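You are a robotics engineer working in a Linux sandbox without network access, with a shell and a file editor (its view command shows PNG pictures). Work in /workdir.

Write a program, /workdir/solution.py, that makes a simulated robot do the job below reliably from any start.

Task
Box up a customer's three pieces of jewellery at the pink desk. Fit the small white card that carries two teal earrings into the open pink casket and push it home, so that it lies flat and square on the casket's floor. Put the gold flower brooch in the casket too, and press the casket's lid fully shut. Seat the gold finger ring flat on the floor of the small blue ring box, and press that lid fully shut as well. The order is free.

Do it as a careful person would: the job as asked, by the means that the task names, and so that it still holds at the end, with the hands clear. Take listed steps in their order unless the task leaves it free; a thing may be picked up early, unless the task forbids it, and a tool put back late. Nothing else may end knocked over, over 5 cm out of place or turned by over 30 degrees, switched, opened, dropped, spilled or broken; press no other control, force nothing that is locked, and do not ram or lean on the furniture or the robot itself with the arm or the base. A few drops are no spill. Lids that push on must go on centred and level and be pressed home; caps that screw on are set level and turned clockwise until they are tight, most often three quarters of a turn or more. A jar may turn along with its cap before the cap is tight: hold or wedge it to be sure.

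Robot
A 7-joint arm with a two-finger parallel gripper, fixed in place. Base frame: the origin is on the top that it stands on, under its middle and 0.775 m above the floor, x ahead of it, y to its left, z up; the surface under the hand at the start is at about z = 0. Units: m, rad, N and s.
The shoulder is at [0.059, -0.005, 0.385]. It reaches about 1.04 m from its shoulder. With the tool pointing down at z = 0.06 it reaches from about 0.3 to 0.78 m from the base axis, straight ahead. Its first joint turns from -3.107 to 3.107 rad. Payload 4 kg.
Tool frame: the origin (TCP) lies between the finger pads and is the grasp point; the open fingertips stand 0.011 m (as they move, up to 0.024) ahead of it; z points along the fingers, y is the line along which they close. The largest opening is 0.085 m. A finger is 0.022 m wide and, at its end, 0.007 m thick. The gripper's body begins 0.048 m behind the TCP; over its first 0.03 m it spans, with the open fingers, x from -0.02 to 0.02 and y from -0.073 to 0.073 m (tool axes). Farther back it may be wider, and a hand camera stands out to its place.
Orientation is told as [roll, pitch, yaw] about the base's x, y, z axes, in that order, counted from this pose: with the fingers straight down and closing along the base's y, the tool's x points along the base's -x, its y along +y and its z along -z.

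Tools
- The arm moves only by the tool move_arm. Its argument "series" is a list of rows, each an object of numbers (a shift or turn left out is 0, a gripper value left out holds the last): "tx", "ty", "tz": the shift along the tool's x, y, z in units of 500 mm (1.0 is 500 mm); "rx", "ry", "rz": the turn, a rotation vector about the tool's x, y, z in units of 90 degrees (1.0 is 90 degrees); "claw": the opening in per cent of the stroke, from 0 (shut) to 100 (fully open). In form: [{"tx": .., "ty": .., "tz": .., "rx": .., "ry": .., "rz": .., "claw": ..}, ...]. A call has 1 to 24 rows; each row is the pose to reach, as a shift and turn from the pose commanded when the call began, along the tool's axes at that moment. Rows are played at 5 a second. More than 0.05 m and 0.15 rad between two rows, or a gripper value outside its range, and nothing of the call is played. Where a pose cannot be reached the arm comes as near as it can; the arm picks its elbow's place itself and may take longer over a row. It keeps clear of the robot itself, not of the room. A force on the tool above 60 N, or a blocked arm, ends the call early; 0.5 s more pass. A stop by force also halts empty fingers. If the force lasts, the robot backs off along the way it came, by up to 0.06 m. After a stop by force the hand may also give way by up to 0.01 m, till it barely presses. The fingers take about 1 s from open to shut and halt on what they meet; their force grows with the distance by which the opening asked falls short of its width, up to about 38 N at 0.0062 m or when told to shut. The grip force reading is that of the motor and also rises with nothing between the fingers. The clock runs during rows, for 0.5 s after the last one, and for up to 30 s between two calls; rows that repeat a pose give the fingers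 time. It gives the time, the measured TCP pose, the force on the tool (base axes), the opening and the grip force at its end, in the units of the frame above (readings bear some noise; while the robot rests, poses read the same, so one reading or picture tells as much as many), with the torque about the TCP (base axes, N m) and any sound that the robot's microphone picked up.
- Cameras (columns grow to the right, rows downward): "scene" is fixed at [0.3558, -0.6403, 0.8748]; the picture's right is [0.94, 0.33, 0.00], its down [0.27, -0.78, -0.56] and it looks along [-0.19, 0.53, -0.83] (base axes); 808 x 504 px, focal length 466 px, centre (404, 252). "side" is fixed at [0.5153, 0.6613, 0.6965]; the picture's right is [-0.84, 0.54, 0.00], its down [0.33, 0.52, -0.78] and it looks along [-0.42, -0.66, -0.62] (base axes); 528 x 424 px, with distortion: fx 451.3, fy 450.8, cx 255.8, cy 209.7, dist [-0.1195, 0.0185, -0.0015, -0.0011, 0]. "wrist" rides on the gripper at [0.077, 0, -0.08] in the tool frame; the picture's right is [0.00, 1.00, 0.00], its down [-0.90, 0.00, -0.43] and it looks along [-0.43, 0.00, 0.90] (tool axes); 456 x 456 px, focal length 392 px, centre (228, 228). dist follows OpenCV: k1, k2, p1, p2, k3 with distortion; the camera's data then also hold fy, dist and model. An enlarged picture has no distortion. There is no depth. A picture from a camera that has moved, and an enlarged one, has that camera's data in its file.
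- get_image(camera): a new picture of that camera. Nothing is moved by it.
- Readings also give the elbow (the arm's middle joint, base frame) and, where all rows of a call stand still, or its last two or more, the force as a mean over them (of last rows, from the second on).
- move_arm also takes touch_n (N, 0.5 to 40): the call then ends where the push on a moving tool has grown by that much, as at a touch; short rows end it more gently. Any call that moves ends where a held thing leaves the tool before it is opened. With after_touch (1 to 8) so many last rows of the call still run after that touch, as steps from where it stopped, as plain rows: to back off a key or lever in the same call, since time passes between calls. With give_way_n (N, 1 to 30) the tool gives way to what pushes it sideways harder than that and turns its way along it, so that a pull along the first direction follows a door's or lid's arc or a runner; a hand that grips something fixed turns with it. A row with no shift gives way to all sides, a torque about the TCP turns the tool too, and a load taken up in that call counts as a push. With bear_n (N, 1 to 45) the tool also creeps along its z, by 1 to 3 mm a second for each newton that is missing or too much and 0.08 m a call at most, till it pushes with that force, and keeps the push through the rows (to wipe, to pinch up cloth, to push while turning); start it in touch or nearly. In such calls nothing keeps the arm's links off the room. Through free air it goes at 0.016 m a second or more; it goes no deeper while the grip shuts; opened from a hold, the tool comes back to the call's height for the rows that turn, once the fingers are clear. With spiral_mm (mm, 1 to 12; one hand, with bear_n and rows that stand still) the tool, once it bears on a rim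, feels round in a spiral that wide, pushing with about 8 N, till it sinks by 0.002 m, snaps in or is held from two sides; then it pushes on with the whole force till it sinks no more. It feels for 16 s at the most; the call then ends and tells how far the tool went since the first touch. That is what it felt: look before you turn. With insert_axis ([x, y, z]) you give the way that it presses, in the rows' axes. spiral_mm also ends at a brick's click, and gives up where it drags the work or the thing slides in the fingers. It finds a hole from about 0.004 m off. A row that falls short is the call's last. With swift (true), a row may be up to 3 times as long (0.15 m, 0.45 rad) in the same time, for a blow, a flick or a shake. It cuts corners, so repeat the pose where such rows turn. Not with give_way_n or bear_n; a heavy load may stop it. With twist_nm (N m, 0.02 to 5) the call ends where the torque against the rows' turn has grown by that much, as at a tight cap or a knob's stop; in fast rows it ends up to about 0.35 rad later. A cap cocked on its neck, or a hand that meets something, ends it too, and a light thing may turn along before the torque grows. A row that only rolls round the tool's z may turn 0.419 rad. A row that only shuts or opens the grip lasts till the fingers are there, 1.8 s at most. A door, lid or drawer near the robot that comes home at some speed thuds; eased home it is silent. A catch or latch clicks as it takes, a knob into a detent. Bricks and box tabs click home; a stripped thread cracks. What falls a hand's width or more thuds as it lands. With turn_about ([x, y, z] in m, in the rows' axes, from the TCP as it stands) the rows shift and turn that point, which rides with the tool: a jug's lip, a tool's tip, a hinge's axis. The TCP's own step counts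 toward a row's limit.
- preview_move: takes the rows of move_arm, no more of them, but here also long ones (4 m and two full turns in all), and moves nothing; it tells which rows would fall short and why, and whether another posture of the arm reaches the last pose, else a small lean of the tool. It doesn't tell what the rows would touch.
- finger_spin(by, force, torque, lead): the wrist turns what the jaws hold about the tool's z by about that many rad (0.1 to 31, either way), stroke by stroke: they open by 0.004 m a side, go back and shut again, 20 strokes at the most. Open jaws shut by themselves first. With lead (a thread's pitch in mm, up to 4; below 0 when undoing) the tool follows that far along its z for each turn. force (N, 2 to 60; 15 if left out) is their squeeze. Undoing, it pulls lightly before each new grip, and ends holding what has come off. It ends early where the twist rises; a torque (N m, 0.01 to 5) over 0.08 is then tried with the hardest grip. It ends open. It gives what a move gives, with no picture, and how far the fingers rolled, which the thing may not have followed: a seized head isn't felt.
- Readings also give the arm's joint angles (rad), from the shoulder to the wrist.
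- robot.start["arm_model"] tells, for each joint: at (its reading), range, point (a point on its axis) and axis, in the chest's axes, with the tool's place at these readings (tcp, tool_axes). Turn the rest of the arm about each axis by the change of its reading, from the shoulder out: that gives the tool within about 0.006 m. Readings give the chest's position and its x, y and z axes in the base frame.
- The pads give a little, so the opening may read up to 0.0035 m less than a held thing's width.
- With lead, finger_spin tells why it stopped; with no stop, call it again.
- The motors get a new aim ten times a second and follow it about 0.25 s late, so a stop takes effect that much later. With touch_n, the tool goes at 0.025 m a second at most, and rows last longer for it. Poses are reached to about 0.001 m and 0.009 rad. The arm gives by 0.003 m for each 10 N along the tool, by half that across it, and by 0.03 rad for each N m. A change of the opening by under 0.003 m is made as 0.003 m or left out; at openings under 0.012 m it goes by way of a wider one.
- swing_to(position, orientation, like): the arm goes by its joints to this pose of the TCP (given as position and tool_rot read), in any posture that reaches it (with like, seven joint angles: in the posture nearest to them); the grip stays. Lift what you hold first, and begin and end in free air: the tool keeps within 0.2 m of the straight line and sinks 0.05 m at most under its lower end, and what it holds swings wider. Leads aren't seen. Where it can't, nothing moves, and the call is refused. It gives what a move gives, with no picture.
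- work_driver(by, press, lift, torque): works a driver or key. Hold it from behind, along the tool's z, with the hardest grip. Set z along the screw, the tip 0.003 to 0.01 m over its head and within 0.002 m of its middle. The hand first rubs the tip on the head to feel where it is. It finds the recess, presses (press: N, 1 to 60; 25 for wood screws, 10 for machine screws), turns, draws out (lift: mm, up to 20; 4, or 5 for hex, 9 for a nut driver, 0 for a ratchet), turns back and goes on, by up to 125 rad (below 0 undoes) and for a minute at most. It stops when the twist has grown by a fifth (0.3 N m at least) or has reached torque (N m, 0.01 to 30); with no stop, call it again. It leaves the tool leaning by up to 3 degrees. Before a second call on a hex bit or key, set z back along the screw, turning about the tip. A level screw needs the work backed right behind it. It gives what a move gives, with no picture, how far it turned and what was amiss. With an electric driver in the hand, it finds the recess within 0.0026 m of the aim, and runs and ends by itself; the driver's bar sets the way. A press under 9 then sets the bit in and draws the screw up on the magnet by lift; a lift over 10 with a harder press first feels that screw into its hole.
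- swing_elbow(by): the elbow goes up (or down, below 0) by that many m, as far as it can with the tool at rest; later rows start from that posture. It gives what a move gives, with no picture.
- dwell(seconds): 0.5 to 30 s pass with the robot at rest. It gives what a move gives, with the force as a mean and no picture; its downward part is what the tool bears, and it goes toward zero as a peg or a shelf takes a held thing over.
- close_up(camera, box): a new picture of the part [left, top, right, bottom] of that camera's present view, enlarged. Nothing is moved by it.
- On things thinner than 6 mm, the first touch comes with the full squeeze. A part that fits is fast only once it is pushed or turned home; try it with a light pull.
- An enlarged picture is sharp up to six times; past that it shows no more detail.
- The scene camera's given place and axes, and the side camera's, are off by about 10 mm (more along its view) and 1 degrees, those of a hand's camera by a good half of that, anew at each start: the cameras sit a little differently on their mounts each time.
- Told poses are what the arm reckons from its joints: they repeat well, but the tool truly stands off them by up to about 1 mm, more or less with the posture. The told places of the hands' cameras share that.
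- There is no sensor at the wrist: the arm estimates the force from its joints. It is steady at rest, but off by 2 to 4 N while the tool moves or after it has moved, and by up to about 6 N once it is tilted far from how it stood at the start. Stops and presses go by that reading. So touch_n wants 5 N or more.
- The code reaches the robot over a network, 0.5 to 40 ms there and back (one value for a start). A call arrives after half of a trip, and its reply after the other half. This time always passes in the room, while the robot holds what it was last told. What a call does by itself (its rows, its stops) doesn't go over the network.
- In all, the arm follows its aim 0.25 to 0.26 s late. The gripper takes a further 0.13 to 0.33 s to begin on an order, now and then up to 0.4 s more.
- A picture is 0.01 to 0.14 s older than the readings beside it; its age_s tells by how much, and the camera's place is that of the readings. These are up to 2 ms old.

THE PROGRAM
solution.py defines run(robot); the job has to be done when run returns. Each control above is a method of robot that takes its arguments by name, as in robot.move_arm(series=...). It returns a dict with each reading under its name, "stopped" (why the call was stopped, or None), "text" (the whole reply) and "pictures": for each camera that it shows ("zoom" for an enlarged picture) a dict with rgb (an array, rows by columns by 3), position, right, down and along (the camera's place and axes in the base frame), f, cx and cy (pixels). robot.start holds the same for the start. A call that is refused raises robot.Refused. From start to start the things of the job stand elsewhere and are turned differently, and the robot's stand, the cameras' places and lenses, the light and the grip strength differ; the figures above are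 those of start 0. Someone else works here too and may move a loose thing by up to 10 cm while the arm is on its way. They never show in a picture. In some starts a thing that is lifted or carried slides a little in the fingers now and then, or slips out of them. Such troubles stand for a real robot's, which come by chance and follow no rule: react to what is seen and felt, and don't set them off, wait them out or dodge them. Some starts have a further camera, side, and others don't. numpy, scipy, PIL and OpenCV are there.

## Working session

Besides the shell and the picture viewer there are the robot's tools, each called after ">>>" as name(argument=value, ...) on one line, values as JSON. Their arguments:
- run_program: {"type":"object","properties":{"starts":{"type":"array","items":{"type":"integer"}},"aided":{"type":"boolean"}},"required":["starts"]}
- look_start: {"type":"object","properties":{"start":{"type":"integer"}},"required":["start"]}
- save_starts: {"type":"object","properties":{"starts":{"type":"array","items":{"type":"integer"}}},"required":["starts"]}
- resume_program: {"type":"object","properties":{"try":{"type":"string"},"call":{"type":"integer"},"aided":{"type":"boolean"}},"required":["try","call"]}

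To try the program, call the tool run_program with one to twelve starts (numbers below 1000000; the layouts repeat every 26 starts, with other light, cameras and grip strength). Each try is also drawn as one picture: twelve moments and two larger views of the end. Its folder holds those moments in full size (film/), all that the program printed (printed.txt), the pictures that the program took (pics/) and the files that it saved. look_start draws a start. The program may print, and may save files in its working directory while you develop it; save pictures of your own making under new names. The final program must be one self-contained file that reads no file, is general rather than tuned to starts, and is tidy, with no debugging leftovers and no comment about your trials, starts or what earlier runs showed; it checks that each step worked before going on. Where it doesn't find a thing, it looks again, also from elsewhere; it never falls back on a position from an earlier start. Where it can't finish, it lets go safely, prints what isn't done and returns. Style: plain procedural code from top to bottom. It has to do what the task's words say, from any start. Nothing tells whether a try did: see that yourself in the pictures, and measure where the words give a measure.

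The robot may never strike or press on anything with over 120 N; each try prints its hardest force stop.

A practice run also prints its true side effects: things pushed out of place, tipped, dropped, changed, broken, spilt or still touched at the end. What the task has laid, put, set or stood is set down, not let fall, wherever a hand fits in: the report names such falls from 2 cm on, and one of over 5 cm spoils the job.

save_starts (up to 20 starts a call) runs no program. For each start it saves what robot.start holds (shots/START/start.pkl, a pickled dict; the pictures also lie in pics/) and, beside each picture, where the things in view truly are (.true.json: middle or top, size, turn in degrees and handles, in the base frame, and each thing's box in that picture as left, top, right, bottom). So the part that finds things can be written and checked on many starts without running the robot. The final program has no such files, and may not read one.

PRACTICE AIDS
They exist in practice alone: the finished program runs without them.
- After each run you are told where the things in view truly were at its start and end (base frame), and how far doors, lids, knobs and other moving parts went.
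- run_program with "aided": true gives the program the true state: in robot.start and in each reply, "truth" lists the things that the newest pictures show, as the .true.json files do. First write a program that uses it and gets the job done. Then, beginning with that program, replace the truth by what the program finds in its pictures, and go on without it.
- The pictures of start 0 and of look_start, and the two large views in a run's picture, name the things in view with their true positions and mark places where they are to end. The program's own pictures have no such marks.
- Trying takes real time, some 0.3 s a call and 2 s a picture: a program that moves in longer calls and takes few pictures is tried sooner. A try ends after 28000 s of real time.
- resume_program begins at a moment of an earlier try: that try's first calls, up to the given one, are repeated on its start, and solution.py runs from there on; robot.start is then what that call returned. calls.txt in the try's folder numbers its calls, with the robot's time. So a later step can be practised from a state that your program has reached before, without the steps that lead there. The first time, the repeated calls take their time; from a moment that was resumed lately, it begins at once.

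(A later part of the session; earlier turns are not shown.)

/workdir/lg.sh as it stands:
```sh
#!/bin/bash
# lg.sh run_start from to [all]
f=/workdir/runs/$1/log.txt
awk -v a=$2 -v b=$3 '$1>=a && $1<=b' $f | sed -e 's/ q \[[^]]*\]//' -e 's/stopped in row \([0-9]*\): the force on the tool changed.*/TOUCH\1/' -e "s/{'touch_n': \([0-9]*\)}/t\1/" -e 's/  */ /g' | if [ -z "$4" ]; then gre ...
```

>>> run_program(starts=[1,8,20,9,14,16,2,22], aided=true)

```text
start 1: the program ran to its end; ended at 1527 s after 1309 calls; force stops 0; side effects: gold brooch tipped; pink casket was pushed out of place; gold brooch was dropped, not set down; sale earrings was dropped, not set down; picture: runs/042_start1/film.png
truly, at the start (base frame, m): drop earring card middle [-0.051, -0.179, 0.005], turned 20.0 degrees; pink trinket casket top [0.13, -0.27, 0.024], turned -90.0 degrees; flower brooch middle [0.285, -0.185, 0.005], turned -177.0 degrees; pink trinket casket lid middle [0.193, -0.27, 0.078], turned to 100.0 degrees (shut 0.0, open 100.0); finger ring middle [0.023, -0.313, 0.003], turned 166.0 degrees; blue ring box top [0.15, -0.42, 0.012], turned 180.0 degrees; blue ring box lid middle [0.15, -0.46, 0.043], turned to 100.0 degrees (shut 0.0, open 100.0); church picture tile middle [0.033, -0.576, 0.14], turned -178.0 degrees; owl picture tile middle [0.143, -0.576, 0.14], turned 177.0 degrees; lace box lid middle [0.132, -0.564, 0.082], turned -178.0 degrees; lace-covered box middle [0.132, -0.564, 0.041], turned -178.0 degrees; ring box middle [0.15, -0.42, 0.01], turned 180.0 degrees; pink desk middle drawer middle [-0.002, -0.37, -0.105], slid to 0.0 (shut 0.0, open 0.22); trinket casket middle [0.13, -0.27, 0.02], turned -90.0 degrees; cash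 register item key middle [0.047, -0.784, 0.142], slid to -0.0 (shut 0.0, open 0.003)
truly, at the end (base frame, m): drop earring card middle [0.165, -0.317, 0.005], turned 86.0 degrees; pink trinket casket top [0.244, -0.175, 0.024], turned -46.0 degrees; flower brooch middle [0.27, -0.191, 0.029], turned -144.0 degrees; pink trinket casket lid middle [0.284, -0.137, 0.081], turned to 89.2 degrees (shut 0.0, open 100.0); finger ring middle [0.151, -0.416, 0.015], turned 1.0 degrees; blue ring box top [0.155, -0.42, 0.012], turned -180.0 degrees; blue ring box lid middle [0.155, -0.42, 0.033], turned to -0.0 degrees (shut 0.0, open 100.0); gold hair clip middle [0.282, 0.105, 0.006], turned -92.0 degrees; nail varnish middle [0.455, -0.145, 0.04], turned -178.0 degrees; nail varnish middle [0.42, -0.145, 0.04], turned -178.0 degrees; nail varnish middle [0.488, -0.146, 0.04], turned 180.0 degrees; nail varnish middle [0.386, -0.145, 0.04], turned 178.0 degrees; lattice basket middle [0.437, -0.163, 0.061], turned 180.0 degrees; nail varnish middle [0.454, -0.181, 0.04], turned -180.0 degrees; nail varnish middle [0.421, -0.181, 0.04], turned -178.0 degrees; nail varnish middle [0.488, -0.181, 0.04], turned -178.0 degrees
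truly, parts that move: pink trinket casket lid turns from 0 (shut) to 100 (open) degrees: 100 at the start, 89.2 to 100 on the way, 89.2 at the end; blue ring box lid turns from 0 (shut) to 100 (open) degrees: 100 at the start, -0 to 100 on the way, -0 at the end; pink desk middle drawer slides from 0 (shut) to 220 (open) mm: 0 at the start, 0 to 0 on the way, 0 at the end; cash register item key slides from 0 (shut) to 3 (open) mm: -0 at the start, -0 to -0 on the way, -0 at the end; cash register clear key slides from 0 (shut) to 3 (open) mm: -0 at the start, -0 to -0 on the way, -0 at the end; cash register seven key slides from 0 (shut) to 3 (open) mm: -0 at the start, -0 to -0 on the way, -0 at the end; cash register four key slides from 0 (shut) to 3 (open) mm: -0 at the start, -0 to -0 on the way, -0 at the end; cash register one key slides from 0 (shut) to 3 (open) mm: -0 at the start, -0 to -0 on the way, -0 at the end
[76] pack: the ring slipped out of the fingers
[96] pack: the fingers closed to 9 mm, which is not the ring
[175] pack: the brooch slipped out of the fingers
[231] pack: the brooch would not slide aside
[323] pack: the brooch would not slide aside
[396] pack: the brooch would not slide aside
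[453] pack: the brooch would not slide aside
[517] pack: the brooch would not slide aside
[577] pack: the brooch would not slide aside
[636] pack: the brooch would not slide aside
[656] pack: the card slipped out of the fingers
[766] pack: the card did not reach the floor of the casket
[804] pack: the card slipped out of the fingers
[1108] pack: the card was not found
[1307] pack: the card was not found
[1309] Not done: the brooch is not packed; the card is not packed; the casket is not shut.

start 8: the program ran to its end; ended at 416 s after 333 calls; force stops 0; side effects: gold brooch tipped; gold brooch was dropped, not set down; picture: runs/042_start8/film.png
truly, at the start (base frame, m): drop earring card middle [0.306, -0.458, 0.005], turned 167.0 degrees; pink trinket casket top [0.283, -0.099, 0.024], turned -45.0 degrees; flower brooch middle [0.229, 0.034, 0.005], turned -40.0 degrees; pink trinket casket lid middle [0.327, -0.055, 0.078], turned to 100.0 degrees (shut 0.0, open 100.0); finger ring middle [0.221, -0.221, 0.003], turned -56.0 degrees; blue ring box top [0.403, -0.191, 0.012], turned -135.0 degrees; blue ring box lid middle [0.431, -0.219, 0.043], turned to 100.0 degrees (shut 0.0, open 100.0); church picture tile middle [0.431, -0.384, 0.14], turned -133.0 degrees; cash register four key middle [0.5, -0.433, 0.142], slid to -0.0 (shut 0.0, open 0.003); cash register one key middle [0.47, -0.463, 0.129], slid to -0.0 (shut 0.0, open 0.003); cash register seven key middle [0.53, -0.403, 0.155], slid to -0.0 (shut 0.0, open 0.003); owl picture tile middle [0.509, -0.306, 0.14], turned -138.0 degrees; cash register five key middle [0.529, -0.462, 0.142], slid to -0.0 (shut 0.0, open 0.003); cash register two key middle [0.5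, -0.492, 0.129], slid to -0.0 (shut 0.0, open 0.003); cash register eight key middle [0.559, -0.433, 0.155], slid to -0.0 (shut 0.0, open 0.003); lace box lid middle [0.492, -0.306, 0.082], turned -133.0 degrees
truly, at the end (base frame, m): drop earring card middle [0.296, -0.106, 0.029], turned 134.0 degrees; pink trinket casket top [0.283, -0.099, 0.024], turned -45.0 degrees; flower brooch middle [0.25, -0.088, 0.029], turned 25.0 degrees; pink trinket casket lid middle [0.283, -0.099, 0.057], turned to -0.0 degrees (shut 0.0, open 100.0); finger ring middle [0.402, -0.192, 0.015], turned 44.0 degrees; blue ring box top [0.402, -0.192, 0.012], turned -135.0 degrees; blue ring box lid middle [0.402, -0.191, 0.033], turned to -0.0 degrees (shut 0.0, open 100.0); trinket casket middle [0.283, -0.099, 0.02], turned -45.0 degrees; card terminal ok key middle [0.389, -0.031, 0.02], slid to -0.0 (shut 0.0, open 0.003); ring box middle [0.402, -0.192, 0.01], turned -135.0 degrees; card terminal middle [0.442, -0.046, 0.021], turned -127.0 degrees; marker cap middle [0.497, 0.114, 0.164], turned -135.0 degrees; owl picture tile middle [0.509, -0.306, 0.14], turned -138.0 degrees; size marker middle [0.411, 0.05, 0.009], turned -85.0 degrees; hand gel cap middle [0.569, -0.11, 0.097], turned -135.0 degrees; size marker middle [0.455, 0.026, 0.009], turned -115.0 degrees
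truly, parts that move: pink trinket casket lid turns from 0 (shut) to 100 (open) degrees: 100 at the start, -0 to 100 on the way, -0 at the end; blue ring box lid turns from 0 (shut) to 100 (open) degrees: 100 at the start, -0 to 100 on the way, -0 at the end; cash register four key slides from 0 (shut) to 3 (open) mm: -0 at the start, -0 to -0 on the way, -0 at the end; cash register one key slides from 0 (shut) to 3 (open) mm: -0 at the start, -0 to -0 on the way, -0 at the end; cash register seven key slides from 0 (shut) to 3 (open) mm: -0 at the start, -0 to -0 on the way, -0 at the end; cash register five key slides from 0 (shut) to 3 (open) mm: -0 at the start, -0 to -0 on the way, -0 at the end; cash register two key slides from 0 (shut) to 3 (open) mm: -0 at the start, -0 to -0 on the way, -0 at the end; cash register eight key slides from 0 (shut) to 3 (open) mm: -0 at the start, -0 to -0 on the way, -0 at the end
[76] pack: the ring slipped out of the fingers
[167] pack: the brooch slipped out of the fingers
[211] pack: the card slipped out of the fingers
[232] pack: the fingers met something over the card
[267] pack: things did not stay where they were seen
[333] All three pieces are packed and both lids are shut.

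start 20: the program ran to its end; ended at 798 s after 620 calls; force stops 0; side effects: gold brooch tipped; picture: runs/042_start20/film.png
truly, at the start (base frame, m): drop earring card middle [0.345, -0.523, 0.005], turned -126.0 degrees; pink trinket casket top [0.283, -0.099, 0.024], turned -45.0 degrees; flower brooch middle [0.22, 0.172, 0.005], turned -145.0 degrees; pink trinket casket lid middle [0.327, -0.055, 0.078], turned to 100.0 degrees (shut 0.0, open 100.0); finger ring middle [0.288, -0.209, 0.003], turned -122.0 degrees; blue ring box top [0.403, -0.191, 0.012], turned -135.0 degrees; blue ring box lid middle [0.431, -0.219, 0.043], turned to 100.0 degrees (shut 0.0, open 100.0); rose picture tile middle [0.586, -0.229, 0.14], turned -127.0 degrees; owl picture tile middle [0.509, -0.306, 0.14], turned -138.0 degrees; wire bead necklace middle [0.667, -0.097, 0.163], turned -115.0 degrees; hand gel cap middle [0.569, -0.11, 0.097], turned -135.0 degrees; wire bead necklace middle [0.676, -0.077, 0.172], turned -115.0 degrees; wire bead necklace middle [0.643, -0.03, 0.163], turned 155.0 degrees; cash register seven key middle [0.53, -0.403, 0.155], slid to -0.0 (shut 0.0, open 0.003); lace box lid middle [0.492, -0.306, 0.082], turned -133.0 degrees; wire bead necklace middle [0.7, -0.026, 0.181], turned 65.0 degrees
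truly, at the end (base frame, m): drop earring card middle [0.283, -0.143, 0.045], turned 131.0 degrees; pink trinket casket top [0.285, -0.097, 0.024], turned -44.0 degrees; flower brooch middle [0.263, -0.073, 0.029], turned 114.0 degrees; pink trinket casket lid middle [0.328, -0.052, 0.078], turned to 100.0 degrees (shut 0.0, open 100.0); finger ring middle [0.395, -0.203, 0.015], turned 142.0 degrees; blue ring box top [0.395, -0.202, 0.012], turned -140.0 degrees; blue ring box lid middle [0.395, -0.202, 0.033], turned to -0.0 degrees (shut 0.0, open 100.0); trinket casket middle [0.285, -0.097, 0.02], turned -44.0 degrees; ring box middle [0.395, -0.202, 0.01], turned -140.0 degrees; church picture tile middle [0.431, -0.384, 0.14], turned -133.0 degrees; card terminal ok key middle [0.389, -0.031, 0.02], slid to -0.0 (shut 0.0, open 0.003); owl picture tile middle [0.509, -0.306, 0.14], turned -138.0 degrees; lace box lid middle [0.492, -0.306, 0.082], turned -133.0 degrees; card terminal middle [0.442, -0.046, 0.021], turned -127.0 degrees; rose picture tile middle [0.586, -0.229, 0.14], turned -127.0 degrees; lace-covered box middle [0.492, -0.306, 0.041], turned -133.0 degrees
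truly, parts that move: pink trinket casket lid turns from 0 (shut) to 100 (open) degrees: 100 at the start, 100 to 100 on the way, 100 at the end; blue ring box lid turns from 0 (shut) to 100 (open) degrees: 100 at the start, -0 to 100 on the way, -0 at the end; cash register seven key slides from 0 (shut) to 3 (open) mm: -0 at the start, -0 to -0 on the way, -0 at the end; card terminal ok key slides from 0 (shut) to 3 (open) mm: -0 at the start, -0 to -0 on the way, -0 at the end; cash register four key slides from 0 (shut) to 3 (open) mm: -0 at the start, -0 to -0 on the way, -0 at the end; cash register eight key slides from 0 (shut) to 3 (open) mm: -0 at the start, -0 to -0 on the way, -0 at the end; cash register one key slides from 0 (shut) to 3 (open) mm: -0 at the start, -0 to -0 on the way, -0 at the end; cash register two key slides from 0 (shut) to 3 (open) mm: -0 at the start, -0 to -0 on the way, -0 at the end
[80] pack: the ring slipped out of the fingers
[94] pack: the fingers met something over the ring
[111] pack: the fingers met something over the ring
[130] pack: the fingers closed to 3 mm, which is not the ring
[237] pack: the brooch slipped out of the fingers
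[271] pack: the fingers met something over the brooch
[361] pack: the brooch would not slide aside
[390] pack: the card slipped out of the fingers
[418] pack: the fingers met something over the card
[457] pack: things did not stay where they were seen
[487] pack: things did not stay where they were seen
[520] pack: things did not stay where they were seen
[555] pack: things did not stay where they were seen
[589] pack: things did not stay where they were seen
[616] pack: things did not stay where they were seen
[620] Not done: the card is not packed; the casket is not shut.

start 9: the program ran to its end; ended at 548 s after 458 calls; force stops 0; side effects: gold brooch tipped; picture: runs/042_start9/film.png
truly, at the start (base frame, m): drop earring card middle [0.149, -0.3, 0.005], turned -163.0 degrees; pink trinket casket top [0.283, -0.099, 0.024], turned -45.0 degrees; flower brooch middle [0.356, 0.088, 0.005], turned -61.0 degrees; pink trinket casket lid middle [0.327, -0.055, 0.078], turned to 100.0 degrees (shut 0.0, open 100.0); finger ring middle [0.335, -0.467, 0.003], turned 56.0 degrees; blue ring box top [0.403, -0.191, 0.012], turned -135.0 degrees; blue ring box lid middle [0.431, -0.219, 0.043], turned to 100.0 degrees (shut 0.0, open 100.0); marker cap middle [0.497, 0.114, 0.164], turned -135.0 degrees; pompom pen middle [0.508, 0.153, 0.103], turned -135.0 degrees; wire bead necklace middle [0.643, -0.03, 0.163], turned 155.0 degrees; pencil middle [0.527, 0.124, 0.079], turned -135.0 degrees; marker pen middle [0.497, 0.114, 0.087], turned -135.0 degrees; wire bead necklace middle [0.709, -0.006, 0.181], turned 65.0 degrees; wire bead necklace middle [0.7, -0.026, 0.181], turned 65.0 degrees; pen pot middle [0.506, 0.134, 0.055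], turned -135.0 degrees; wire bead necklace middle [0.676, -0.077, 0.172], turned -115.0 degrees
truly, at the end (base frame, m): drop earring card middle [0.294, -0.107, 0.029], turned 135.0 degrees; pink trinket casket top [0.282, -0.1, 0.024], turned -44.0 degrees; flower brooch middle [0.247, -0.087, 0.029], turned 70.0 degrees; pink trinket casket lid middle [0.282, -0.1, 0.057], turned to -0.0 degrees (shut 0.0, open 100.0); blue ring box top [0.402, -0.193, 0.012], turned -135.0 degrees; blue ring box lid middle [0.402, -0.193, 0.033], turned to -0.0 degrees (shut 0.0, open 100.0); trinket casket middle [0.282, -0.1, 0.02], turned -44.0 degrees; card terminal ok key middle [0.389, -0.031, 0.02], slid to -0.0 (shut 0.0, open 0.003); ring box middle [0.402, -0.193, 0.01], turned -135.0 degrees; card terminal middle [0.442, -0.046, 0.021], turned -127.0 degrees; marker cap middle [0.497, 0.114, 0.164], turned -135.0 degrees; owl picture tile middle [0.509, -0.306, 0.14], turned -138.0 degrees; size marker middle [0.411, 0.05, 0.009], turned -85.0 degrees; hand gel cap middle [0.569, -0.11, 0.097], turned -135.0 degrees; church picture tile middle [0.431, -0.384, 0.14], turned -133.0 degrees; size marker middle [0.455, 0.026, 0.009], turned -115.0 degrees
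truly, parts that move: pink trinket casket lid turns from 0 (shut) to 100 (open) degrees: 100 at the start, -0 to 100 on the way, -0 at the end; blue ring box lid turns from 0 (shut) to 100 (open) degrees: 100 at the start, -0 to 100 on the way, -0 at the end; card terminal ok key slides from 0 (shut) to 3 (open) mm: -0 at the start, -0 to -0 on the way, -0 at the end; cash register seven key slides from 0 (shut) to 3 (open) mm: -0 at the start, -0 to -0 on the way, -0 at the end; cash register four key slides from 0 (shut) to 3 (open) mm: -0 at the start, -0 to -0 on the way, -0 at the end; cash register eight key slides from 0 (shut) to 3 (open) mm: -0 at the start, -0 to -0 on the way, -0 at the end; cash register one key slides from 0 (shut) to 3 (open) mm: -0 at the start, -0 to -0 on the way, -0 at the end; cash register two key slides from 0 (shut) to 3 (open) mm: -0 at the start, -0 to -0 on the way, -0 at the end
[85] pack: the ring slipped out of the fingers
[175] pack: the brooch slipped out of the fingers
[199] pack: the brooch slipped out of the fingers
[258] pack: the brooch would not slide aside
[284] pack: the card slipped out of the fingers
[312] pack: things did not stay where they were seen
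[352] pack: the card slipped out of the fingers
[386] pack: the card did not reach the floor of the casket
[458] All three pieces are packed and both lids are shut.

start 14: the program ran to its end; ended at 459 s after 364 calls; force stops 0; side effects: gold brooch tipped; picture: runs/042_start14/film.png
truly, at the start (base frame, m): drop earring card middle [0.226, -0.291, 0.005], turned -56.0 degrees; pink trinket casket top [0.283, -0.099, 0.024], turned -45.0 degrees; flower brooch middle [0.162, -0.011, 0.005], turned 111.0 degrees; pink trinket casket lid middle [0.327, -0.055, 0.078], turned to 100.0 degrees (shut 0.0, open 100.0); finger ring middle [0.153, -0.271, 0.003], turned 53.0 degrees; blue ring box top [0.403, -0.191, 0.012], turned -135.0 degrees; blue ring box lid middle [0.431, -0.219, 0.043], turned to 100.0 degrees (shut 0.0, open 100.0); marker cap middle [0.497, 0.114, 0.164], turned -135.0 degrees; pompom pen middle [0.508, 0.153, 0.103], turned -135.0 degrees; wire bead necklace middle [0.643, -0.03, 0.163], turned 155.0 degrees; marker pen middle [0.497, 0.114, 0.087], turned -135.0 degrees; pencil middle [0.527, 0.124, 0.079], turned -135.0 degrees; wire bead necklace middle [0.676, -0.077, 0.172], turned -115.0 degrees; wire bead necklace middle [0.7, -0.026, 0.181], turned 65.0 degrees; hand gel cap middle [0.569, -0.11, 0.097], turned -135.0 degrees; wire bead necklace middle [0.709, -0.006, 0.181], turned 65.0 degrees
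truly, at the end (base frame, m): drop earring card middle [0.295, -0.1, 0.029], turned -44.0 degrees; pink trinket casket top [0.284, -0.096, 0.024], turned -44.0 degrees; flower brooch middle [0.259, -0.072, 0.029], turned 54.0 degrees; pink trinket casket lid middle [0.284, -0.096, 0.057], turned to -0.0 degrees (shut 0.0, open 100.0); finger ring middle [0.405, -0.191, 0.015], turned 105.0 degrees; blue ring box top [0.403, -0.191, 0.012], turned -135.0 degrees; blue ring box lid middle [0.403, -0.191, 0.033], turned to -0.0 degrees (shut 0.0, open 100.0); trinket casket middle [0.284, -0.096, 0.02], turned -44.0 degrees; card terminal ok key middle [0.389, -0.031, 0.02], slid to -0.0 (shut 0.0, open 0.003); ring box middle [0.403, -0.191, 0.01], turned -135.0 degrees; card terminal middle [0.442, -0.046, 0.021], turned -127.0 degrees; marker cap middle [0.497, 0.114, 0.164], turned -135.0 degrees; size marker middle [0.411, 0.05, 0.009], turned -85.0 degrees; owl picture tile middle [0.509, -0.306, 0.14], turned -138.0 degrees; hand gel cap middle [0.569, -0.11, 0.097], turned -135.0 degrees; size marker middle [0.455, 0.026, 0.009], turned -115.0 degrees
truly, parts that move: pink trinket casket lid turns from 0 (shut) to 100 (open) degrees: 100 at the start, -0 to 100 on the way, -0 at the end; blue ring box lid turns from 0 (shut) to 100 (open) degrees: 100 at the start, -0 to 100 on the way, -0 at the end; card terminal ok key slides from 0 (shut) to 3 (open) mm: -0 at the start, -0 to -0 on the way, -0 at the end; cash register seven key slides from 0 (shut) to 3 (open) mm: -0 at the start, -0 to -0 on the way, -0 at the end; cash register four key slides from 0 (shut) to 3 (open) mm: -0 at the start, -0 to -0 on the way, -0 at the end; cash register eight key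 slides from 0 (shut) to 3 (open) mm: -0 at the start, -0 to -0 on the way, -0 at the end; cash register one key slides from 0 (shut) to 3 (open) mm: -0 at the start, -0 to -0 on the way, -0 at the end; cash register two key slides from 0 (shut) to 3 (open) mm: -0 at the start, -0 to -0 on the way, -0 at the end
[72] pack: the ring slipped out of the fingers
[98] pack: the ring slipped out of the fingers
[174] pack: the brooch slipped out of the fingers
[272] pack: the brooch would not slide aside
[298] pack: the card slipped out of the fingers
[312] pack: the fingers met something over the card
[364] All three pieces are packed and both lids are shut.

start 16: the program ran to its end; ended at 809 s after 652 calls; force stops 0; side effects: gold brooch was dropped, not set down; picture: runs/042_start16/film.png
truly, at the start (base frame, m): drop earring card middle [0.224, -0.378, 0.005], turned -30.0 degrees; pink trinket casket top [0.283, -0.099, 0.024], turned -45.0 degrees; flower brooch middle [0.254, 0.313, 0.005], turned 164.0 degrees; pink trinket casket lid middle [0.327, -0.055, 0.078], turned to 100.0 degrees (shut 0.0, open 100.0); finger ring middle [0.262, -0.442, 0.003], turned 42.0 degrees; blue ring box top [0.403, -0.191, 0.012], turned -135.0 degrees; blue ring box lid middle [0.431, -0.219, 0.043], turned to 100.0 degrees (shut 0.0, open 100.0); marker cap middle [0.497, 0.114, 0.164], turned -135.0 degrees; pompom pen middle [0.508, 0.153, 0.103], turned -135.0 degrees; pencil middle [0.527, 0.124, 0.079], turned -135.0 degrees; marker pen middle [0.497, 0.114, 0.087], turned -135.0 degrees; pen pot middle [0.506, 0.134, 0.055], turned -135.0 degrees; lattice basket middle [0.424, 0.194, 0.061], turned -135.0 degrees; nail varnish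 middle [0.473, 0.217, 0.04], turned -133.0 degrees; nail varnish middle [0.449, 0.193, 0.04], turned -135.0 degrees; nail varnish middle [0.448, 0.243, 0.04], turned -135.0 degrees
truly, at the end (base frame, m): drop earring card middle [0.234, -0.177, 0.005], turned -51.0 degrees; pink trinket casket top [0.283, -0.099, 0.024], turned -45.0 degrees; flower brooch middle [0.268, -0.069, 0.029], turned 113.0 degrees; pink trinket casket lid middle [0.327, -0.054, 0.078], turned to 100.0 degrees (shut 0.0, open 100.0); finger ring middle [0.401, -0.19, 0.015], turned 106.0 degrees; blue ring box top [0.403, -0.191, 0.012], turned -135.0 degrees; blue ring box lid middle [0.403, -0.19, 0.033], turned to -0.0 degrees (shut 0.0, open 100.0); gold hair clip middle [0.125, 0.274, 0.006], turned -47.0 degrees; nail varnish middle [0.375, 0.17, 0.04], turned -137.0 degrees; nail varnish middle [0.399, 0.194, 0.04], turned -133.0 degrees; lattice basket middle [0.424, 0.194, 0.061], turned -135.0 degrees; nail varnish middle [0.424, 0.219, 0.04], turned -133.0 degrees; nail varnish middle [0.448, 0.243, 0.04], turned -135.0 degrees; nail varnish middle [0.401, 0.146, 0.04], turned -135.0 degrees; nail varnish middle [0.425, 0.17, 0.04], turned -133.0 degrees; nail varnish middle [0.449, 0.193, 0.04], turned -135.0 degrees
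truly, parts that move: pink trinket casket lid turns from 0 (shut) to 100 (open) degrees: 100 at the start, 100 to 100 on the way, 100 at the end; blue ring box lid turns from 0 (shut) to 100 (open) degrees: 100 at the start, -0 to 100 on the way, -0 at the end; card terminal ok key slides from 0 (shut) to 3 (open) mm: -0 at the start, -0 to -0 on the way, -0 at the end; cash register seven key slides from 0 (shut) to 3 (open) mm: -0 at the start, -0 to -0 on the way, -0 at the end; cash register four key slides from 0 (shut) to 3 (open) mm: -0 at the start, -0 to -0 on the way, -0 at the end; cash register eight key slides from 0 (shut) to 3 (open) mm: -0 at the start, -0 to -0 on the way, -0 at the end; cash register one key slides from 0 (shut) to 3 (open) mm: -0 at the start, -0 to -0 on the way, -0 at the end; cash register two key slides from 0 (shut) to 3 (open) mm: -0 at the start, -0 to -0 on the way, -0 at the end
[85] pack: the ring slipped out of the fingers
[120] pack: the ring slipped out of the fingers
[177] pack: the brooch slipped out of the fingers
[205] pack: the fingers met something over the brooch
[276] pack: the fingers met something over the brooch
[390] pack: the card slipped out of the fingers
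[407] pack: the fingers closed to 0 mm, which is not the card
[446] pack: the card slipped out of the fingers
[554] pack: the card was not found
[651] pack: the card was not found
[652] Not done: the card is not packed; the casket is not shut.

start 2: the program ran to its end; ended at 468 s after 357 calls; force stops 0; side effects: gold brooch tipped; gold brooch was dropped, not set down; picture: runs/042_start2/film.png
truly, at the start (base frame, m): drop earring card middle [0.229, -0.235, 0.005], turned 21.0 degrees; pink trinket casket top [0.283, -0.099, 0.024], turned -45.0 degrees; flower brooch middle [0.332, 0.0, 0.005], turned 57.0 degrees; pink trinket casket lid middle [0.327, -0.055, 0.078], turned to 100.0 degrees (shut 0.0, open 100.0); finger ring middle [0.34, -0.339, 0.003], turned -164.0 degrees; blue ring box top [0.403, -0.191, 0.012], turned -135.0 degrees; blue ring box lid middle [0.431, -0.219, 0.043], turned to 100.0 degrees (shut 0.0, open 100.0); church picture tile middle [0.431, -0.384, 0.14], turned -133.0 degrees; cash register one key middle [0.47, -0.463, 0.129], slid to -0.0 (shut 0.0, open 0.003); cash register four key middle [0.5, -0.433, 0.142], slid to -0.0 (shut 0.0, open 0.003); cash register seven key middle [0.53, -0.403, 0.155], slid to -0.0 (shut 0.0, open 0.003); owl picture tile middle [0.509, -0.306, 0.14], turned -138.0 degrees; cash register two key middle [0.5, -0.492, 0.129], slid to -0.0 (shut 0.0, open 0.003); cash register five key middle [0.529, -0.462, 0.142], slid to -0.0 (shut 0.0, open 0.003); cash register eight key middle [0.559, -0.433, 0.155], slid to -0.0 (shut 0.0, open 0.003); lace box lid middle [0.492, -0.306, 0.082], turned -133.0 degrees
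truly, at the end (base frame, m): drop earring card middle [0.291, -0.107, 0.029], turned -44.0 degrees; pink trinket casket top [0.283, -0.099, 0.024], turned -45.0 degrees; flower brooch middle [0.248, -0.084, 0.029], turned 30.0 degrees; pink trinket casket lid middle [0.283, -0.099, 0.057], turned to -0.0 degrees (shut 0.0, open 100.0); blue ring box top [0.403, -0.191, 0.012], turned -135.0 degrees; blue ring box lid middle [0.403, -0.191, 0.033], turned to -0.0 degrees (shut 0.0, open 100.0); trinket casket middle [0.283, -0.099, 0.02], turned -45.0 degrees; card terminal ok key middle [0.389, -0.031, 0.02], slid to -0.0 (shut 0.0, open 0.003); ring box middle [0.403, -0.191, 0.01], turned -135.0 degrees; card terminal middle [0.442, -0.046, 0.021], turned -127.0 degrees; marker cap middle [0.497, 0.114, 0.164], turned -135.0 degrees; size marker middle [0.411, 0.05, 0.009], turned -85.0 degrees; owl picture tile middle [0.51, -0.308, 0.14], turned -137.0 degrees; hand gel cap middle [0.569, -0.11, 0.097], turned -135.0 degrees; size marker middle [0.455, 0.026, 0.009], turned -115.0 degrees; church picture tile middle [0.434, -0.386, 0.14], turned -132.0 degrees
truly, parts that move: pink trinket casket lid turns from 0 (shut) to 100 (open) degrees: 100 at the start, -0 to 100 on the way, -0 at the end; blue ring box lid turns from 0 (shut) to 100 (open) degrees: 100 at the start, -0 to 100 on the way, -0 at the end; cash register one key slides from 0 (shut) to 3 (open) mm: -0 at the start, -0 to -0 on the way, -0 at the end; cash register four key slides from 0 (shut) to 3 (open) mm: -0 at the start, -0 to -0 on the way, -0 at the end; cash register seven key slides from 0 (shut) to 3 (open) mm: -0 at the start, -0 to -0 on the way, -0 at the end; cash register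 two key slides from 0 (shut) to 3 (open) mm: -0 at the start, -0 to -0 on the way, -0 at the end; cash register five key slides from 0 (shut) to 3 (open) mm: -0 at the start, -0 to -0 on the way, -0 at the end; cash register eight key slides from 0 (shut) to 3 (open) mm: -0 at the start, -0 to -0 on the way, -0 at the end
[74] pack: the ring slipped out of the fingers
[109] pack: the ring slipped out of the fingers
[194] pack: the ring slipped out of the fingers
[273] pack: the brooch slipped out of the fingers
[299] pack: the card slipped out of the fingers
[357] All three pieces are packed and both lids are shut.

start 22: the program ran to its end; ended at 704 s after 577 calls; force stops 0; side effects: none; picture: runs/042_start22/film.png
truly, at the start (base frame, m): drop earring card middle [0.005, -0.189, 0.005], turned -87.0 degrees; pink trinket casket top [0.13, -0.27, 0.024], turned -90.0 degrees; flower brooch middle [0.234, -0.117, 0.005], turned 170.0 degrees; pink trinket casket lid middle [0.193, -0.27, 0.078], turned to 100.0 degrees (shut 0.0, open 100.0); finger ring middle [0.018, -0.326, 0.003], turned -45.0 degrees; blue ring box top [0.15, -0.42, 0.012], turned 180.0 degrees; blue ring box lid middle [0.15, -0.46, 0.043], turned to 100.0 degrees (shut 0.0, open 100.0); hand gel cap middle [0.324, -0.48, 0.097], turned 180.0 degrees; marker cap middle [0.432, -0.271, 0.164], turned 180.0 degrees; rose picture tile middle [0.253, -0.576, 0.14], turned -172.0 degrees; wire bead necklace middle [0.433, -0.476, 0.163], turned 110.0 degrees; owl picture tile middle [0.143, -0.576, 0.14], turned 177.0 degrees; wire bead necklace middle [0.403, -0.54, 0.163], turned -160.0 degrees; wire bead necklace middle [0.423, -0.533, 0.172], turned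 -160.0 degrees; card terminal middle [0.28, -0.345, 0.021], turned -172.0 degrees; card terminal ok key middle [0.253, -0.297, 0.02], slid to -0.0 (shut 0.0, open 0.003)
truly, at the end (base frame, m): drop earring card middle [0.067, -0.259, 0.024], turned -91.0 degrees; pink trinket casket top [0.132, -0.27, 0.024], turned -91.0 degrees; flower brooch middle [0.136, -0.234, 0.029], turned -113.0 degrees; pink trinket casket lid middle [0.195, -0.27, 0.078], turned to 100.0 degrees (shut 0.0, open 100.0); finger ring middle [0.149, -0.421, 0.015], turned 120.0 degrees; blue ring box top [0.15, -0.42, 0.012], turned 180.0 degrees; blue ring box lid middle [0.15, -0.42, 0.033], turned to -0.0 degrees (shut 0.0, open 100.0); trinket casket middle [0.132, -0.27, 0.02], turned -91.0 degrees; card terminal ok key middle [0.253, -0.297, 0.02], slid to -0.0 (shut 0.0, open 0.003); ring box middle [0.15, -0.42, 0.01], turned 180.0 degrees; owl picture tile middle [0.143, -0.576, 0.14], turned 177.0 degrees; card terminal middle [0.28, -0.345, 0.021], turned -172.0 degrees; church picture tile middle [0.033, -0.576, 0.14], turned -178.0 degrees; lace box lid middle [0.132, -0.564, 0.082], turned -178.0 degrees; hand gel cap middle [0.324, -0.48, 0.097], turned 180.0 degrees; rose picture tile middle [0.253, -0.576, 0.14], turned -172.0 degrees
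truly, parts that move: pink trinket casket lid turns from 0 (shut) to 100 (open) degrees: 100 at the start, 100 to 100 on the way, 100 at the end; blue ring box lid turns from 0 (shut) to 100 (open) degrees: 100 at the start, -0 to 100 on the way, -0 at the end; card terminal ok key slides from 0 (shut) to 3 (open) mm: -0 at the start, -0 to -0 on the way, -0 at the end; cash register seven key slides from 0 (shut) to 3 (open) mm: -0 at the start, -0 to -0 on the way, -0 at the end; cash register four key slides from 0 (shut) to 3 (open) mm: -0 at the start, -0 to -0 on the way, -0 at the end; cash register one key slides from 0 (shut) to 3 (open) mm: -0 at the start, -0 to -0 on the way, -0 at the end; cash register eight key slides from 0 (shut) to 3 (open) mm: -0 at the start, -0 to -0 on the way, -0 at the end; cash register five key slides from 0 (shut) to 3 (open) mm: -0 at the start, -0 to -0 on the way, -0 at the end
[73] pack: the ring slipped out of the fingers
[109] pack: the ring slipped out of the fingers
[185] pack: the brooch slipped out of the fingers
[203] pack: the brooch slipped out of the fingers
[261] pack: the fingers met something over the card
[299] pack: the card slipped out of the fingers
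[354] pack: the fingers met something over the card
[383] pack: the fingers met something over the card
[417] pack: the fingers met something over the card
[439] pack: the fingers met something over the card
[460] pack: the fingers met something over the card
[574] pack: things did not stay where they were seen
[577] Not done: the card is not packed; the casket is not shut.
```

```bash
cd /workdir && ./lg.sh 042_start1 175 235 a | grep -v 'preview\|swin\|choose' | cut -c1-150 | head -70; ./lg.sh 042_start22 299 385 a | grep -v 'preview\|swin' | grep -v ' move [0-9]* \[' | cut -c1-170 | head -60; ls runs/042_start1/v1[89]*  runs/042_start1/v2[0-2]* runs/042_start22/v3[0-5]* | tr '\n' ' ' | sed 's/runs.042_start[0-9]*.//g'
```

```text
175 219.7 move 1 [ 0.1587 -0.2677 0.179 ] w 0.0 F [ 0.9 -0.3 0.2] 
175 219.7 PRINT pack: the brooch slipped out of the fingers
175 219.7 >> back_off
175 219.7 >> recover brooch
175 219.7 >> find brooch
176 220.6 move 2 [ 0.156 -0.2698 0.2206] w 0.0 F [ 0.9 -1.1 -0.9] 
177 222.1 move 5 [ 0.196 -0.2295 0.2331] w 0.0 F [-0.9 -1. 0.3] 
179 222.1 scan brooch score 0.09 [ 0.1392 -0.2879 0. ] err [ 3.2 7.1 121. ] z0.029
179 222.1 scan brooch score 0.47 [ 0.1384 -0.2919 0. ] err [ 2.4 3.1 121. ] z0.029
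180 223.4 move 3 [ 0.1481 -0.287 0.2631] w 0.0 F [-0.4 0.2 0.4] 
182 223.4 scan brooch score 0.64 [ 0.1381 -0.2937 0. ] err [ 2.1 1.3 121. ] z0.029
183 225.4 move 7 [ 0.189 -0.2937 0.2574] w 0.0 F [-0.6 -0.4 1.6] 
184 226.2 move 1 [ 0.1883 -0.2948 0.2577] w 0.0 F [ 0.6 -0.3 1.2] 
185 226.9 move 1 [ 0.1882 -0.2939 0.2576] w 0.0 F [0.9 0. 1.9] 
187 226.9 scan brooch score 1.11 [ 0.1357 -0.2929 0. ] err [ -0.3 2.1 121. ] z0.029
187 226.9 >> lies_well brooch
188 226.9 scan brooch score 1.11 [ 0.1357 -0.2929 0. ] err [ -0.3 2.1 121. ] z0.029
189 226.9 edges casket crisp 0.76 moved [1. 2. 0.] err [0.3 1.1 0.1] z0.024
189 226.9 >> nudge_brooch
189 226.9 >> shove casket
191 228.8 move 5 [ 0.113 -0.3304 0.2198] w 0.0 F [ 0.6 -0.9 0.3] 
192 230.7 move 7 [ 0.1318 -0.3309 0.1154] w 0.0 F [-0.7 -0.8 1.9] 
193 230.7 scan brooch score 0.12 [ 0.1353 -0.2981 0. ] err [ -0.7 -3.1 121. ] z0.029
194 230.7 >> find brooch
195 232.1 move 3 [ 0.1133 -0.3309 0.2208] w 0.0 F [ 1.2 -0.5 -0.9] 
196 234.4 move 8 [ 0.1741 -0.2551 0.257 ] w 0.0 F [ 1. -2.2 0.2] 
198 234.4 scan brooch score 1.11 [ 0.1365 -0.2937 0. ] err [ 0.5 1.3 121. ] z0.029
199 234.4 edges casket crisp 0.85 moved [ 0.2 0. -0.1] err [0.5 1.1 0. ] z0.024
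201 236.8 move 8 [ 0.1357 -0.3271 0.2192] w 0.0 F [0.7 0. 0.5] 
203 240.5 move 7 [ 0.1366 -0.3265 0.1153] w 0.0 F [ 1.2 -0.9 1.7] 
204 240.5 scan brooch score 0.12 [ 0.1537 -0.2933 0. ] err [ 17.7 1.7 121. ] z0.029
205 240.5 edges casket crisp 0.78 moved [ 0.4 -0.7 0.6] err [1. 0.5 0.6] z0.024
206 241.3 move 1 [ 0.136 -0.3272 0.1158] w 0.0 F [ 0.7 -0.5 -0.3] 
207 244.9 move 17 t7 [ 0.1371 -0.3268 0.0637] w 0.0 F [1.8 1.2 1. ] TOUCH15
208 246.4 move 6 t7 [ 0.1371 -0.327 0.0638] w 0.0 F [1.6 0.9 1.1] TOUCH5
209 248.3 move 7 [ 0.1377 -0.3264 0.129 ] w 0.0 F [-0.2 -2.2 0.4] 
209 248.3 >> lies_well brooch
210 248.3 scan brooch score 0.03 [ 0.1159 -0.2565 0. ] err [-20.1 38.5 121. ] z0.029
211 248.3 edges casket crisp 0.76 moved [ 0.7 0.2 -0.5] err [1.6 0.7 0.1] z0.024
211 248.3 >> shove casket
213 249.2 move 1 [ 0.1364 -0.3269 0.1146] w 0.0 F [ 1. -0.8 1.8] 
214 249.2 scan brooch score 0.03 [ 0.1159 -0.2565 0. ] err [-20.1 38.5 121. ] z0.029
215 249.2 edges casket crisp 0.80 moved [ 0.1 0.4 -0.1] err [ 1.7 1.1 -0. ] z0.024
216 250.0 move 1 [ 0.1361 -0.3264 0.116 ] w 0.0 F [ 1.6 -1.1 1.9] 
217 253.6 move 17 t7 [ 0.1369 -0.3273 0.0638] w 0.0 F [ 1.7 -0.2 1.8] TOUCH15
218 254.9 move 5 t7 [ 0.137 -0.3273 0.0638] w 0.0 F [ 1.8 -0.1 2.8] TOUCH4
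219 256.9 move 7 [ 0.1371 -0.327 0.1286] w 0.0 F [ 1.8 -1.7 0.7] 
219 256.9 >> lies_well brooch
220 256.9 scan brooch score 0.03 [ 0.1165 -0.2559 0. ] err [-19.5 39.1 121. ] z0.029
221 256.9 edges casket crisp 0.77 moved [ 0.2 -0.1 0.2] err [1.9 1. 0.2] z0.024
221 256.9 >> shove casket
223 257.8 move 1 [ 0.1362 -0.3266 0.115 ] w 0.0 F [ 1.7 -1.2 1.8] 
224 257.8 scan brooch score 0.03 [ 0.1165 -0.2559 0. ] err [-19.5 39.1 121. ] z0.029
225 257.8 edges casket crisp 0.82 moved [ 0.2 0.2 -0.1] err [2.2 1.2 0.1] z0.024
226 258.6 move 1 [ 0.1361 -0.3275 0.1155] w 0.0 F [ 1.3 -1.7 1.6] 
227 262.2 move 17 t7 [ 0.1372 -0.327 0.0639] w 0.0 F [ 0.1 -0.4 1.8] TOUCH15
228 263.7 move 6 t7 [ 0.1372 -0.3271 0.0639] w 0.0 F [ 0.2 -0.6 1.5] TOUCH5
229 265.6 move 7 [ 0.1368 -0.327 0.1284] w 0.0 F [ 0.8 -1.1 0. ] 
229 265.6 >> lies_well brooch
230 265.6 scan brooch score 0.03 [ 0.1164 -0.2558 0. ] err [-19.6 39.2 121. ] z0.029
231 265.6 edges casket crisp 0.76 moved [-0.4 0. 0.2] err [1.8 1.2 0.2] z0.024
231 265.6 PRINT pack: the brooch would not slide aside
231 265.6 >> back_off
231 265.6 >> find casket
232 266.9 move 3 [ 0.1369 -0.3269 0.2205] w 0.0 F [ 2.1 -0.7 1.2] 
233 268.5 move 5 [ 0.1789 -0.2421 0.2335] w 0.0 F [ 0. -1.3 -0.9] 
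235 268.5 scan casket score 1.47 [ 0.1308 -0.2688 0. ] err [0.8 1.2 0. ] z0.024
235 268.5 edges casket crisp 0.84 moved [ 0.3 -0.3 0.1] err [1.1 0.9 0.1] z0.024
235 268.5 edges casket crisp 0.84 moved [-0.3 -0.3 -0.2] err [1.4 0.9 0. ] z0.024
235 268.5 >> lies_well brooch
299 397.4 PRINT pack: the card slipped out of the fingers
299 397.4 >> back_off
300 398.9 move 5 t15 [ 0.0879 -0.2716 0.1287] w 0.0 F [2. 0. 1.8] 
301 401.5 move 5 t15 [ 0.0792 -0.2752 0.1777] w 0.0 F [ 0.8 1.6 -0.3] 
301 401.5 >> find casket
301 401.5 choose 0.01 own 0.00 crowd [0.] head -0 pitch 15 roll -0 r 0.277 az -103 tw 103
305 403.3 scan casket score 1.46 [ 0.13 -0.2707 0. ] err [ 0. -0.7 0. ] z0.024
305 403.3 edges casket crisp 0.83 moved [ 0.2 -0.7 -0.4] err [ 0.3 -1.4 -0.4] z0.024
305 403.3 edges casket crisp 0.83 moved [ 0.3 -1.7 -0.2] err [ 0.3 -1.4 -0.4] z0.024
305 403.3 >> recover card
305 403.3 >> find card
305 403.3 choose 0.01 own 0.00 crowd [0.] head -15 pitch 15 roll -0 r 0.255 az -112 tw 97
308 404.9 scan card score 0.14 [ 0.0749 -0.2571 0.5236] err [ 6.9 3.9 30. ] z0.025
308 404.9 choose 0.12 own 0.12 crowd [0.] head 15 pitch 7 roll -0 r 0.252 az -86 tw 101
310 407.1 choose 0.04 own 0.04 crowd [0.] head -0 pitch 17 roll -0 r 0.369 az -103 tw 103
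313 410.3 choose 0.29 own 0.22 crowd [0.] head -15 pitch 25 roll -0 r 0.287 az -137 tw 122
316 412.6 scan card score 0.85 [ 0.0741 -0.2651 6.0214] err [ 6.1 -4.1 -15. ] z0.025
316 412.6 edges card crisp 0.37 moved [ 0.4 -1.3 6.6] err [ 6.5 -5.4 -8.4] z0.025
316 412.6 >> make_room card
316 412.6 tightness 0.00
316 412.6 >> pick card
316 412.6 choose 0.75 own 0.73 crowd [0. 0.] head -8 pitch 10 roll -0 r 0.262 az -100 tw 92
321 418.8 scan card score 0.23 [ 0.0635 -0.2584 0.6109] err [-4.5 2.6 35. ] z0.025
322 418.8 >> find card
322 418.8 choose 0.01 own 0.00 crowd [0.] head -15 pitch 15 roll -0 r 0.259 az -116 tw 101
326 421.2 scan card score 0.49 [ 0.0695 -0.2624 0.2618] err [ 1.5 -1.4 15. ] z0.025
326 421.2 choose 0.42 own 0.41 crowd [0.] head -40 pitch 25 roll 11 r 0.294 az -139 tw 97
330 424.3 scan card score 1.02 [ 0.0735 -0.2608 0. ] err [5.5 0.2 0. ] z0.025
330 424.3 edges card crisp 0.72 moved [ 5. -1.8 -1. ] err [10.5 -1.6 -1. ] z0.025
330 424.3 choose 0.73 own 0.73 crowd [0. 0.] head -1 pitch 10 roll -0 r 0.265 az -99 tw 98
334 428.6 scan card score 0.27 [ 0.0635 -0.2636 5.6723] err [ -4.5 -2.6 -35. ] z0.025
335 428.6 >> find card
335 428.6 choose 0.00 own 0.00 crowd [0.] head -15 pitch 15 roll -0 r 0.253 az -116 tw 101
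341 432.5 scan card score 0.47 [ 0.0695 -0.2626 5.8469] err [ 1.5 -1.6 -25. ] z0.025
341 432.5 choose 0.39 own 0.38 crowd [0.] head -40 pitch 25 roll 11 r 0.290 az -140 tw 98
345 435.6 scan card score 1.03 [ 0.0735 -0.2619 0. ] err [ 5.5 -0.9 0. ] z0.025
345 435.6 edges card crisp 0.70 moved [ 5.1 -1.3 -1.3] err [10.6 -2.2 -1.3] z0.025
345 435.6 choose 0.73 own 0.73 crowd [0. 0.] head -1 pitch 10 roll -0 r 0.265 az -99 tw 98
349 440.0 scan card score 0.25 [ 0.0626 -0.2632 5.6723] err [ -5.4 -2.2 -35. ] z0.025
351 443.3 move 13 t8 [ 0.0669 -0.2636 0.0542] w 0.0444 F [2.6 1.9 2.8] TOUCH10
352 445.0 move 6 t8 [ 0.0669 -0.2624 0.0532] w 0.0456 F [1.8 1. 3.1] TOUCH6
353 446.0 move 5 t8 [ 0.0671 -0.2625 0.053 ] w 0.046 F [ 1. -1. 0.8] TOUCH2
354 447.4 move 5 t8 [ 0.0665 -0.2625 0.0525] w 0.0452 F [1.3 0.1 1.2] TOUCH5
354 447.4 PRINT pack: the fingers met something over the card
354 447.4 >> back_off
355 448.8 move 4 t15 [ 0.067 -0.263 0.0722] w 0.0444 F [2. 2.1 0. ] 
356 451.3 move 6 t15 [ 0.0577 -0.263 0.1215] w 0.0444 F [ 0.2 -0.1 0.3] 
356 451.3 >> find casket
356 451.3 choose 0.12 own 0.00 crowd [0.] head 30 pitch 15 roll -0 r 0.341 az -98 tw 128
361 454.6 scan casket score 1.46 [ 0.1313 -0.2704 0. ] err [ 0.3 -0.4 1. ] z0.024
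361 454.6 edges casket crisp 0.82 moved [ 0.4 -0.4 -0.7] err [ 0.6 -0.8 0.3] z0.024
361 454.6 edges casket crisp 0.82 moved [ 1.3 0.5 -0.4] err [ 0.6 -0.9 0.2] z0.024
361 454.6 >> make_room card
361 454.6 tightness 0.00
361 454.6 >> pick card
361 454.6 choose 2.21 own 1.69 crowd [0. 0.] head -1 pitch 25 roll -0 r 0.287 az -115 tw 114
365 459.1 scan card score 0.51 [ 0.0706 -0.2602 0.2618] err [ 1.6 0.8 16. ] z0.025
366 459.1 >> find card
366 459.1 choose 0.18 own 0.00 crowd [0.] head 30 pitch 15 roll -0 r 0.344 az -106 tw 136
371 462.8 scan card score 0.45 [ 0.0706 -0.2622 5.8469] err [ 1.6 -1.2 -24. ] z0.025
v181.pkl v182.pkl v186.pkl v187.pkl v188.pkl v189.pkl v193.pkl v194.pkl v197.pkl v198.pkl v199.pkl v204.pkl v205.pkl v210.pkl v211.pkl v214.pkl v215.pkl v220.pkl v221.pkl v224.pkl v225.pkl v304.pkl v305.pkl v307.pkl v308.pkl v310.pkl v313.pkl v315.pkl v316.pkl v321.pkl v322.pkl v325.pkl v326.pkl v329.pkl v330.pkl v334.pkl v335.pkl v340.pkl v341.pkl v344.pkl v345.pkl v349.pkl 
```

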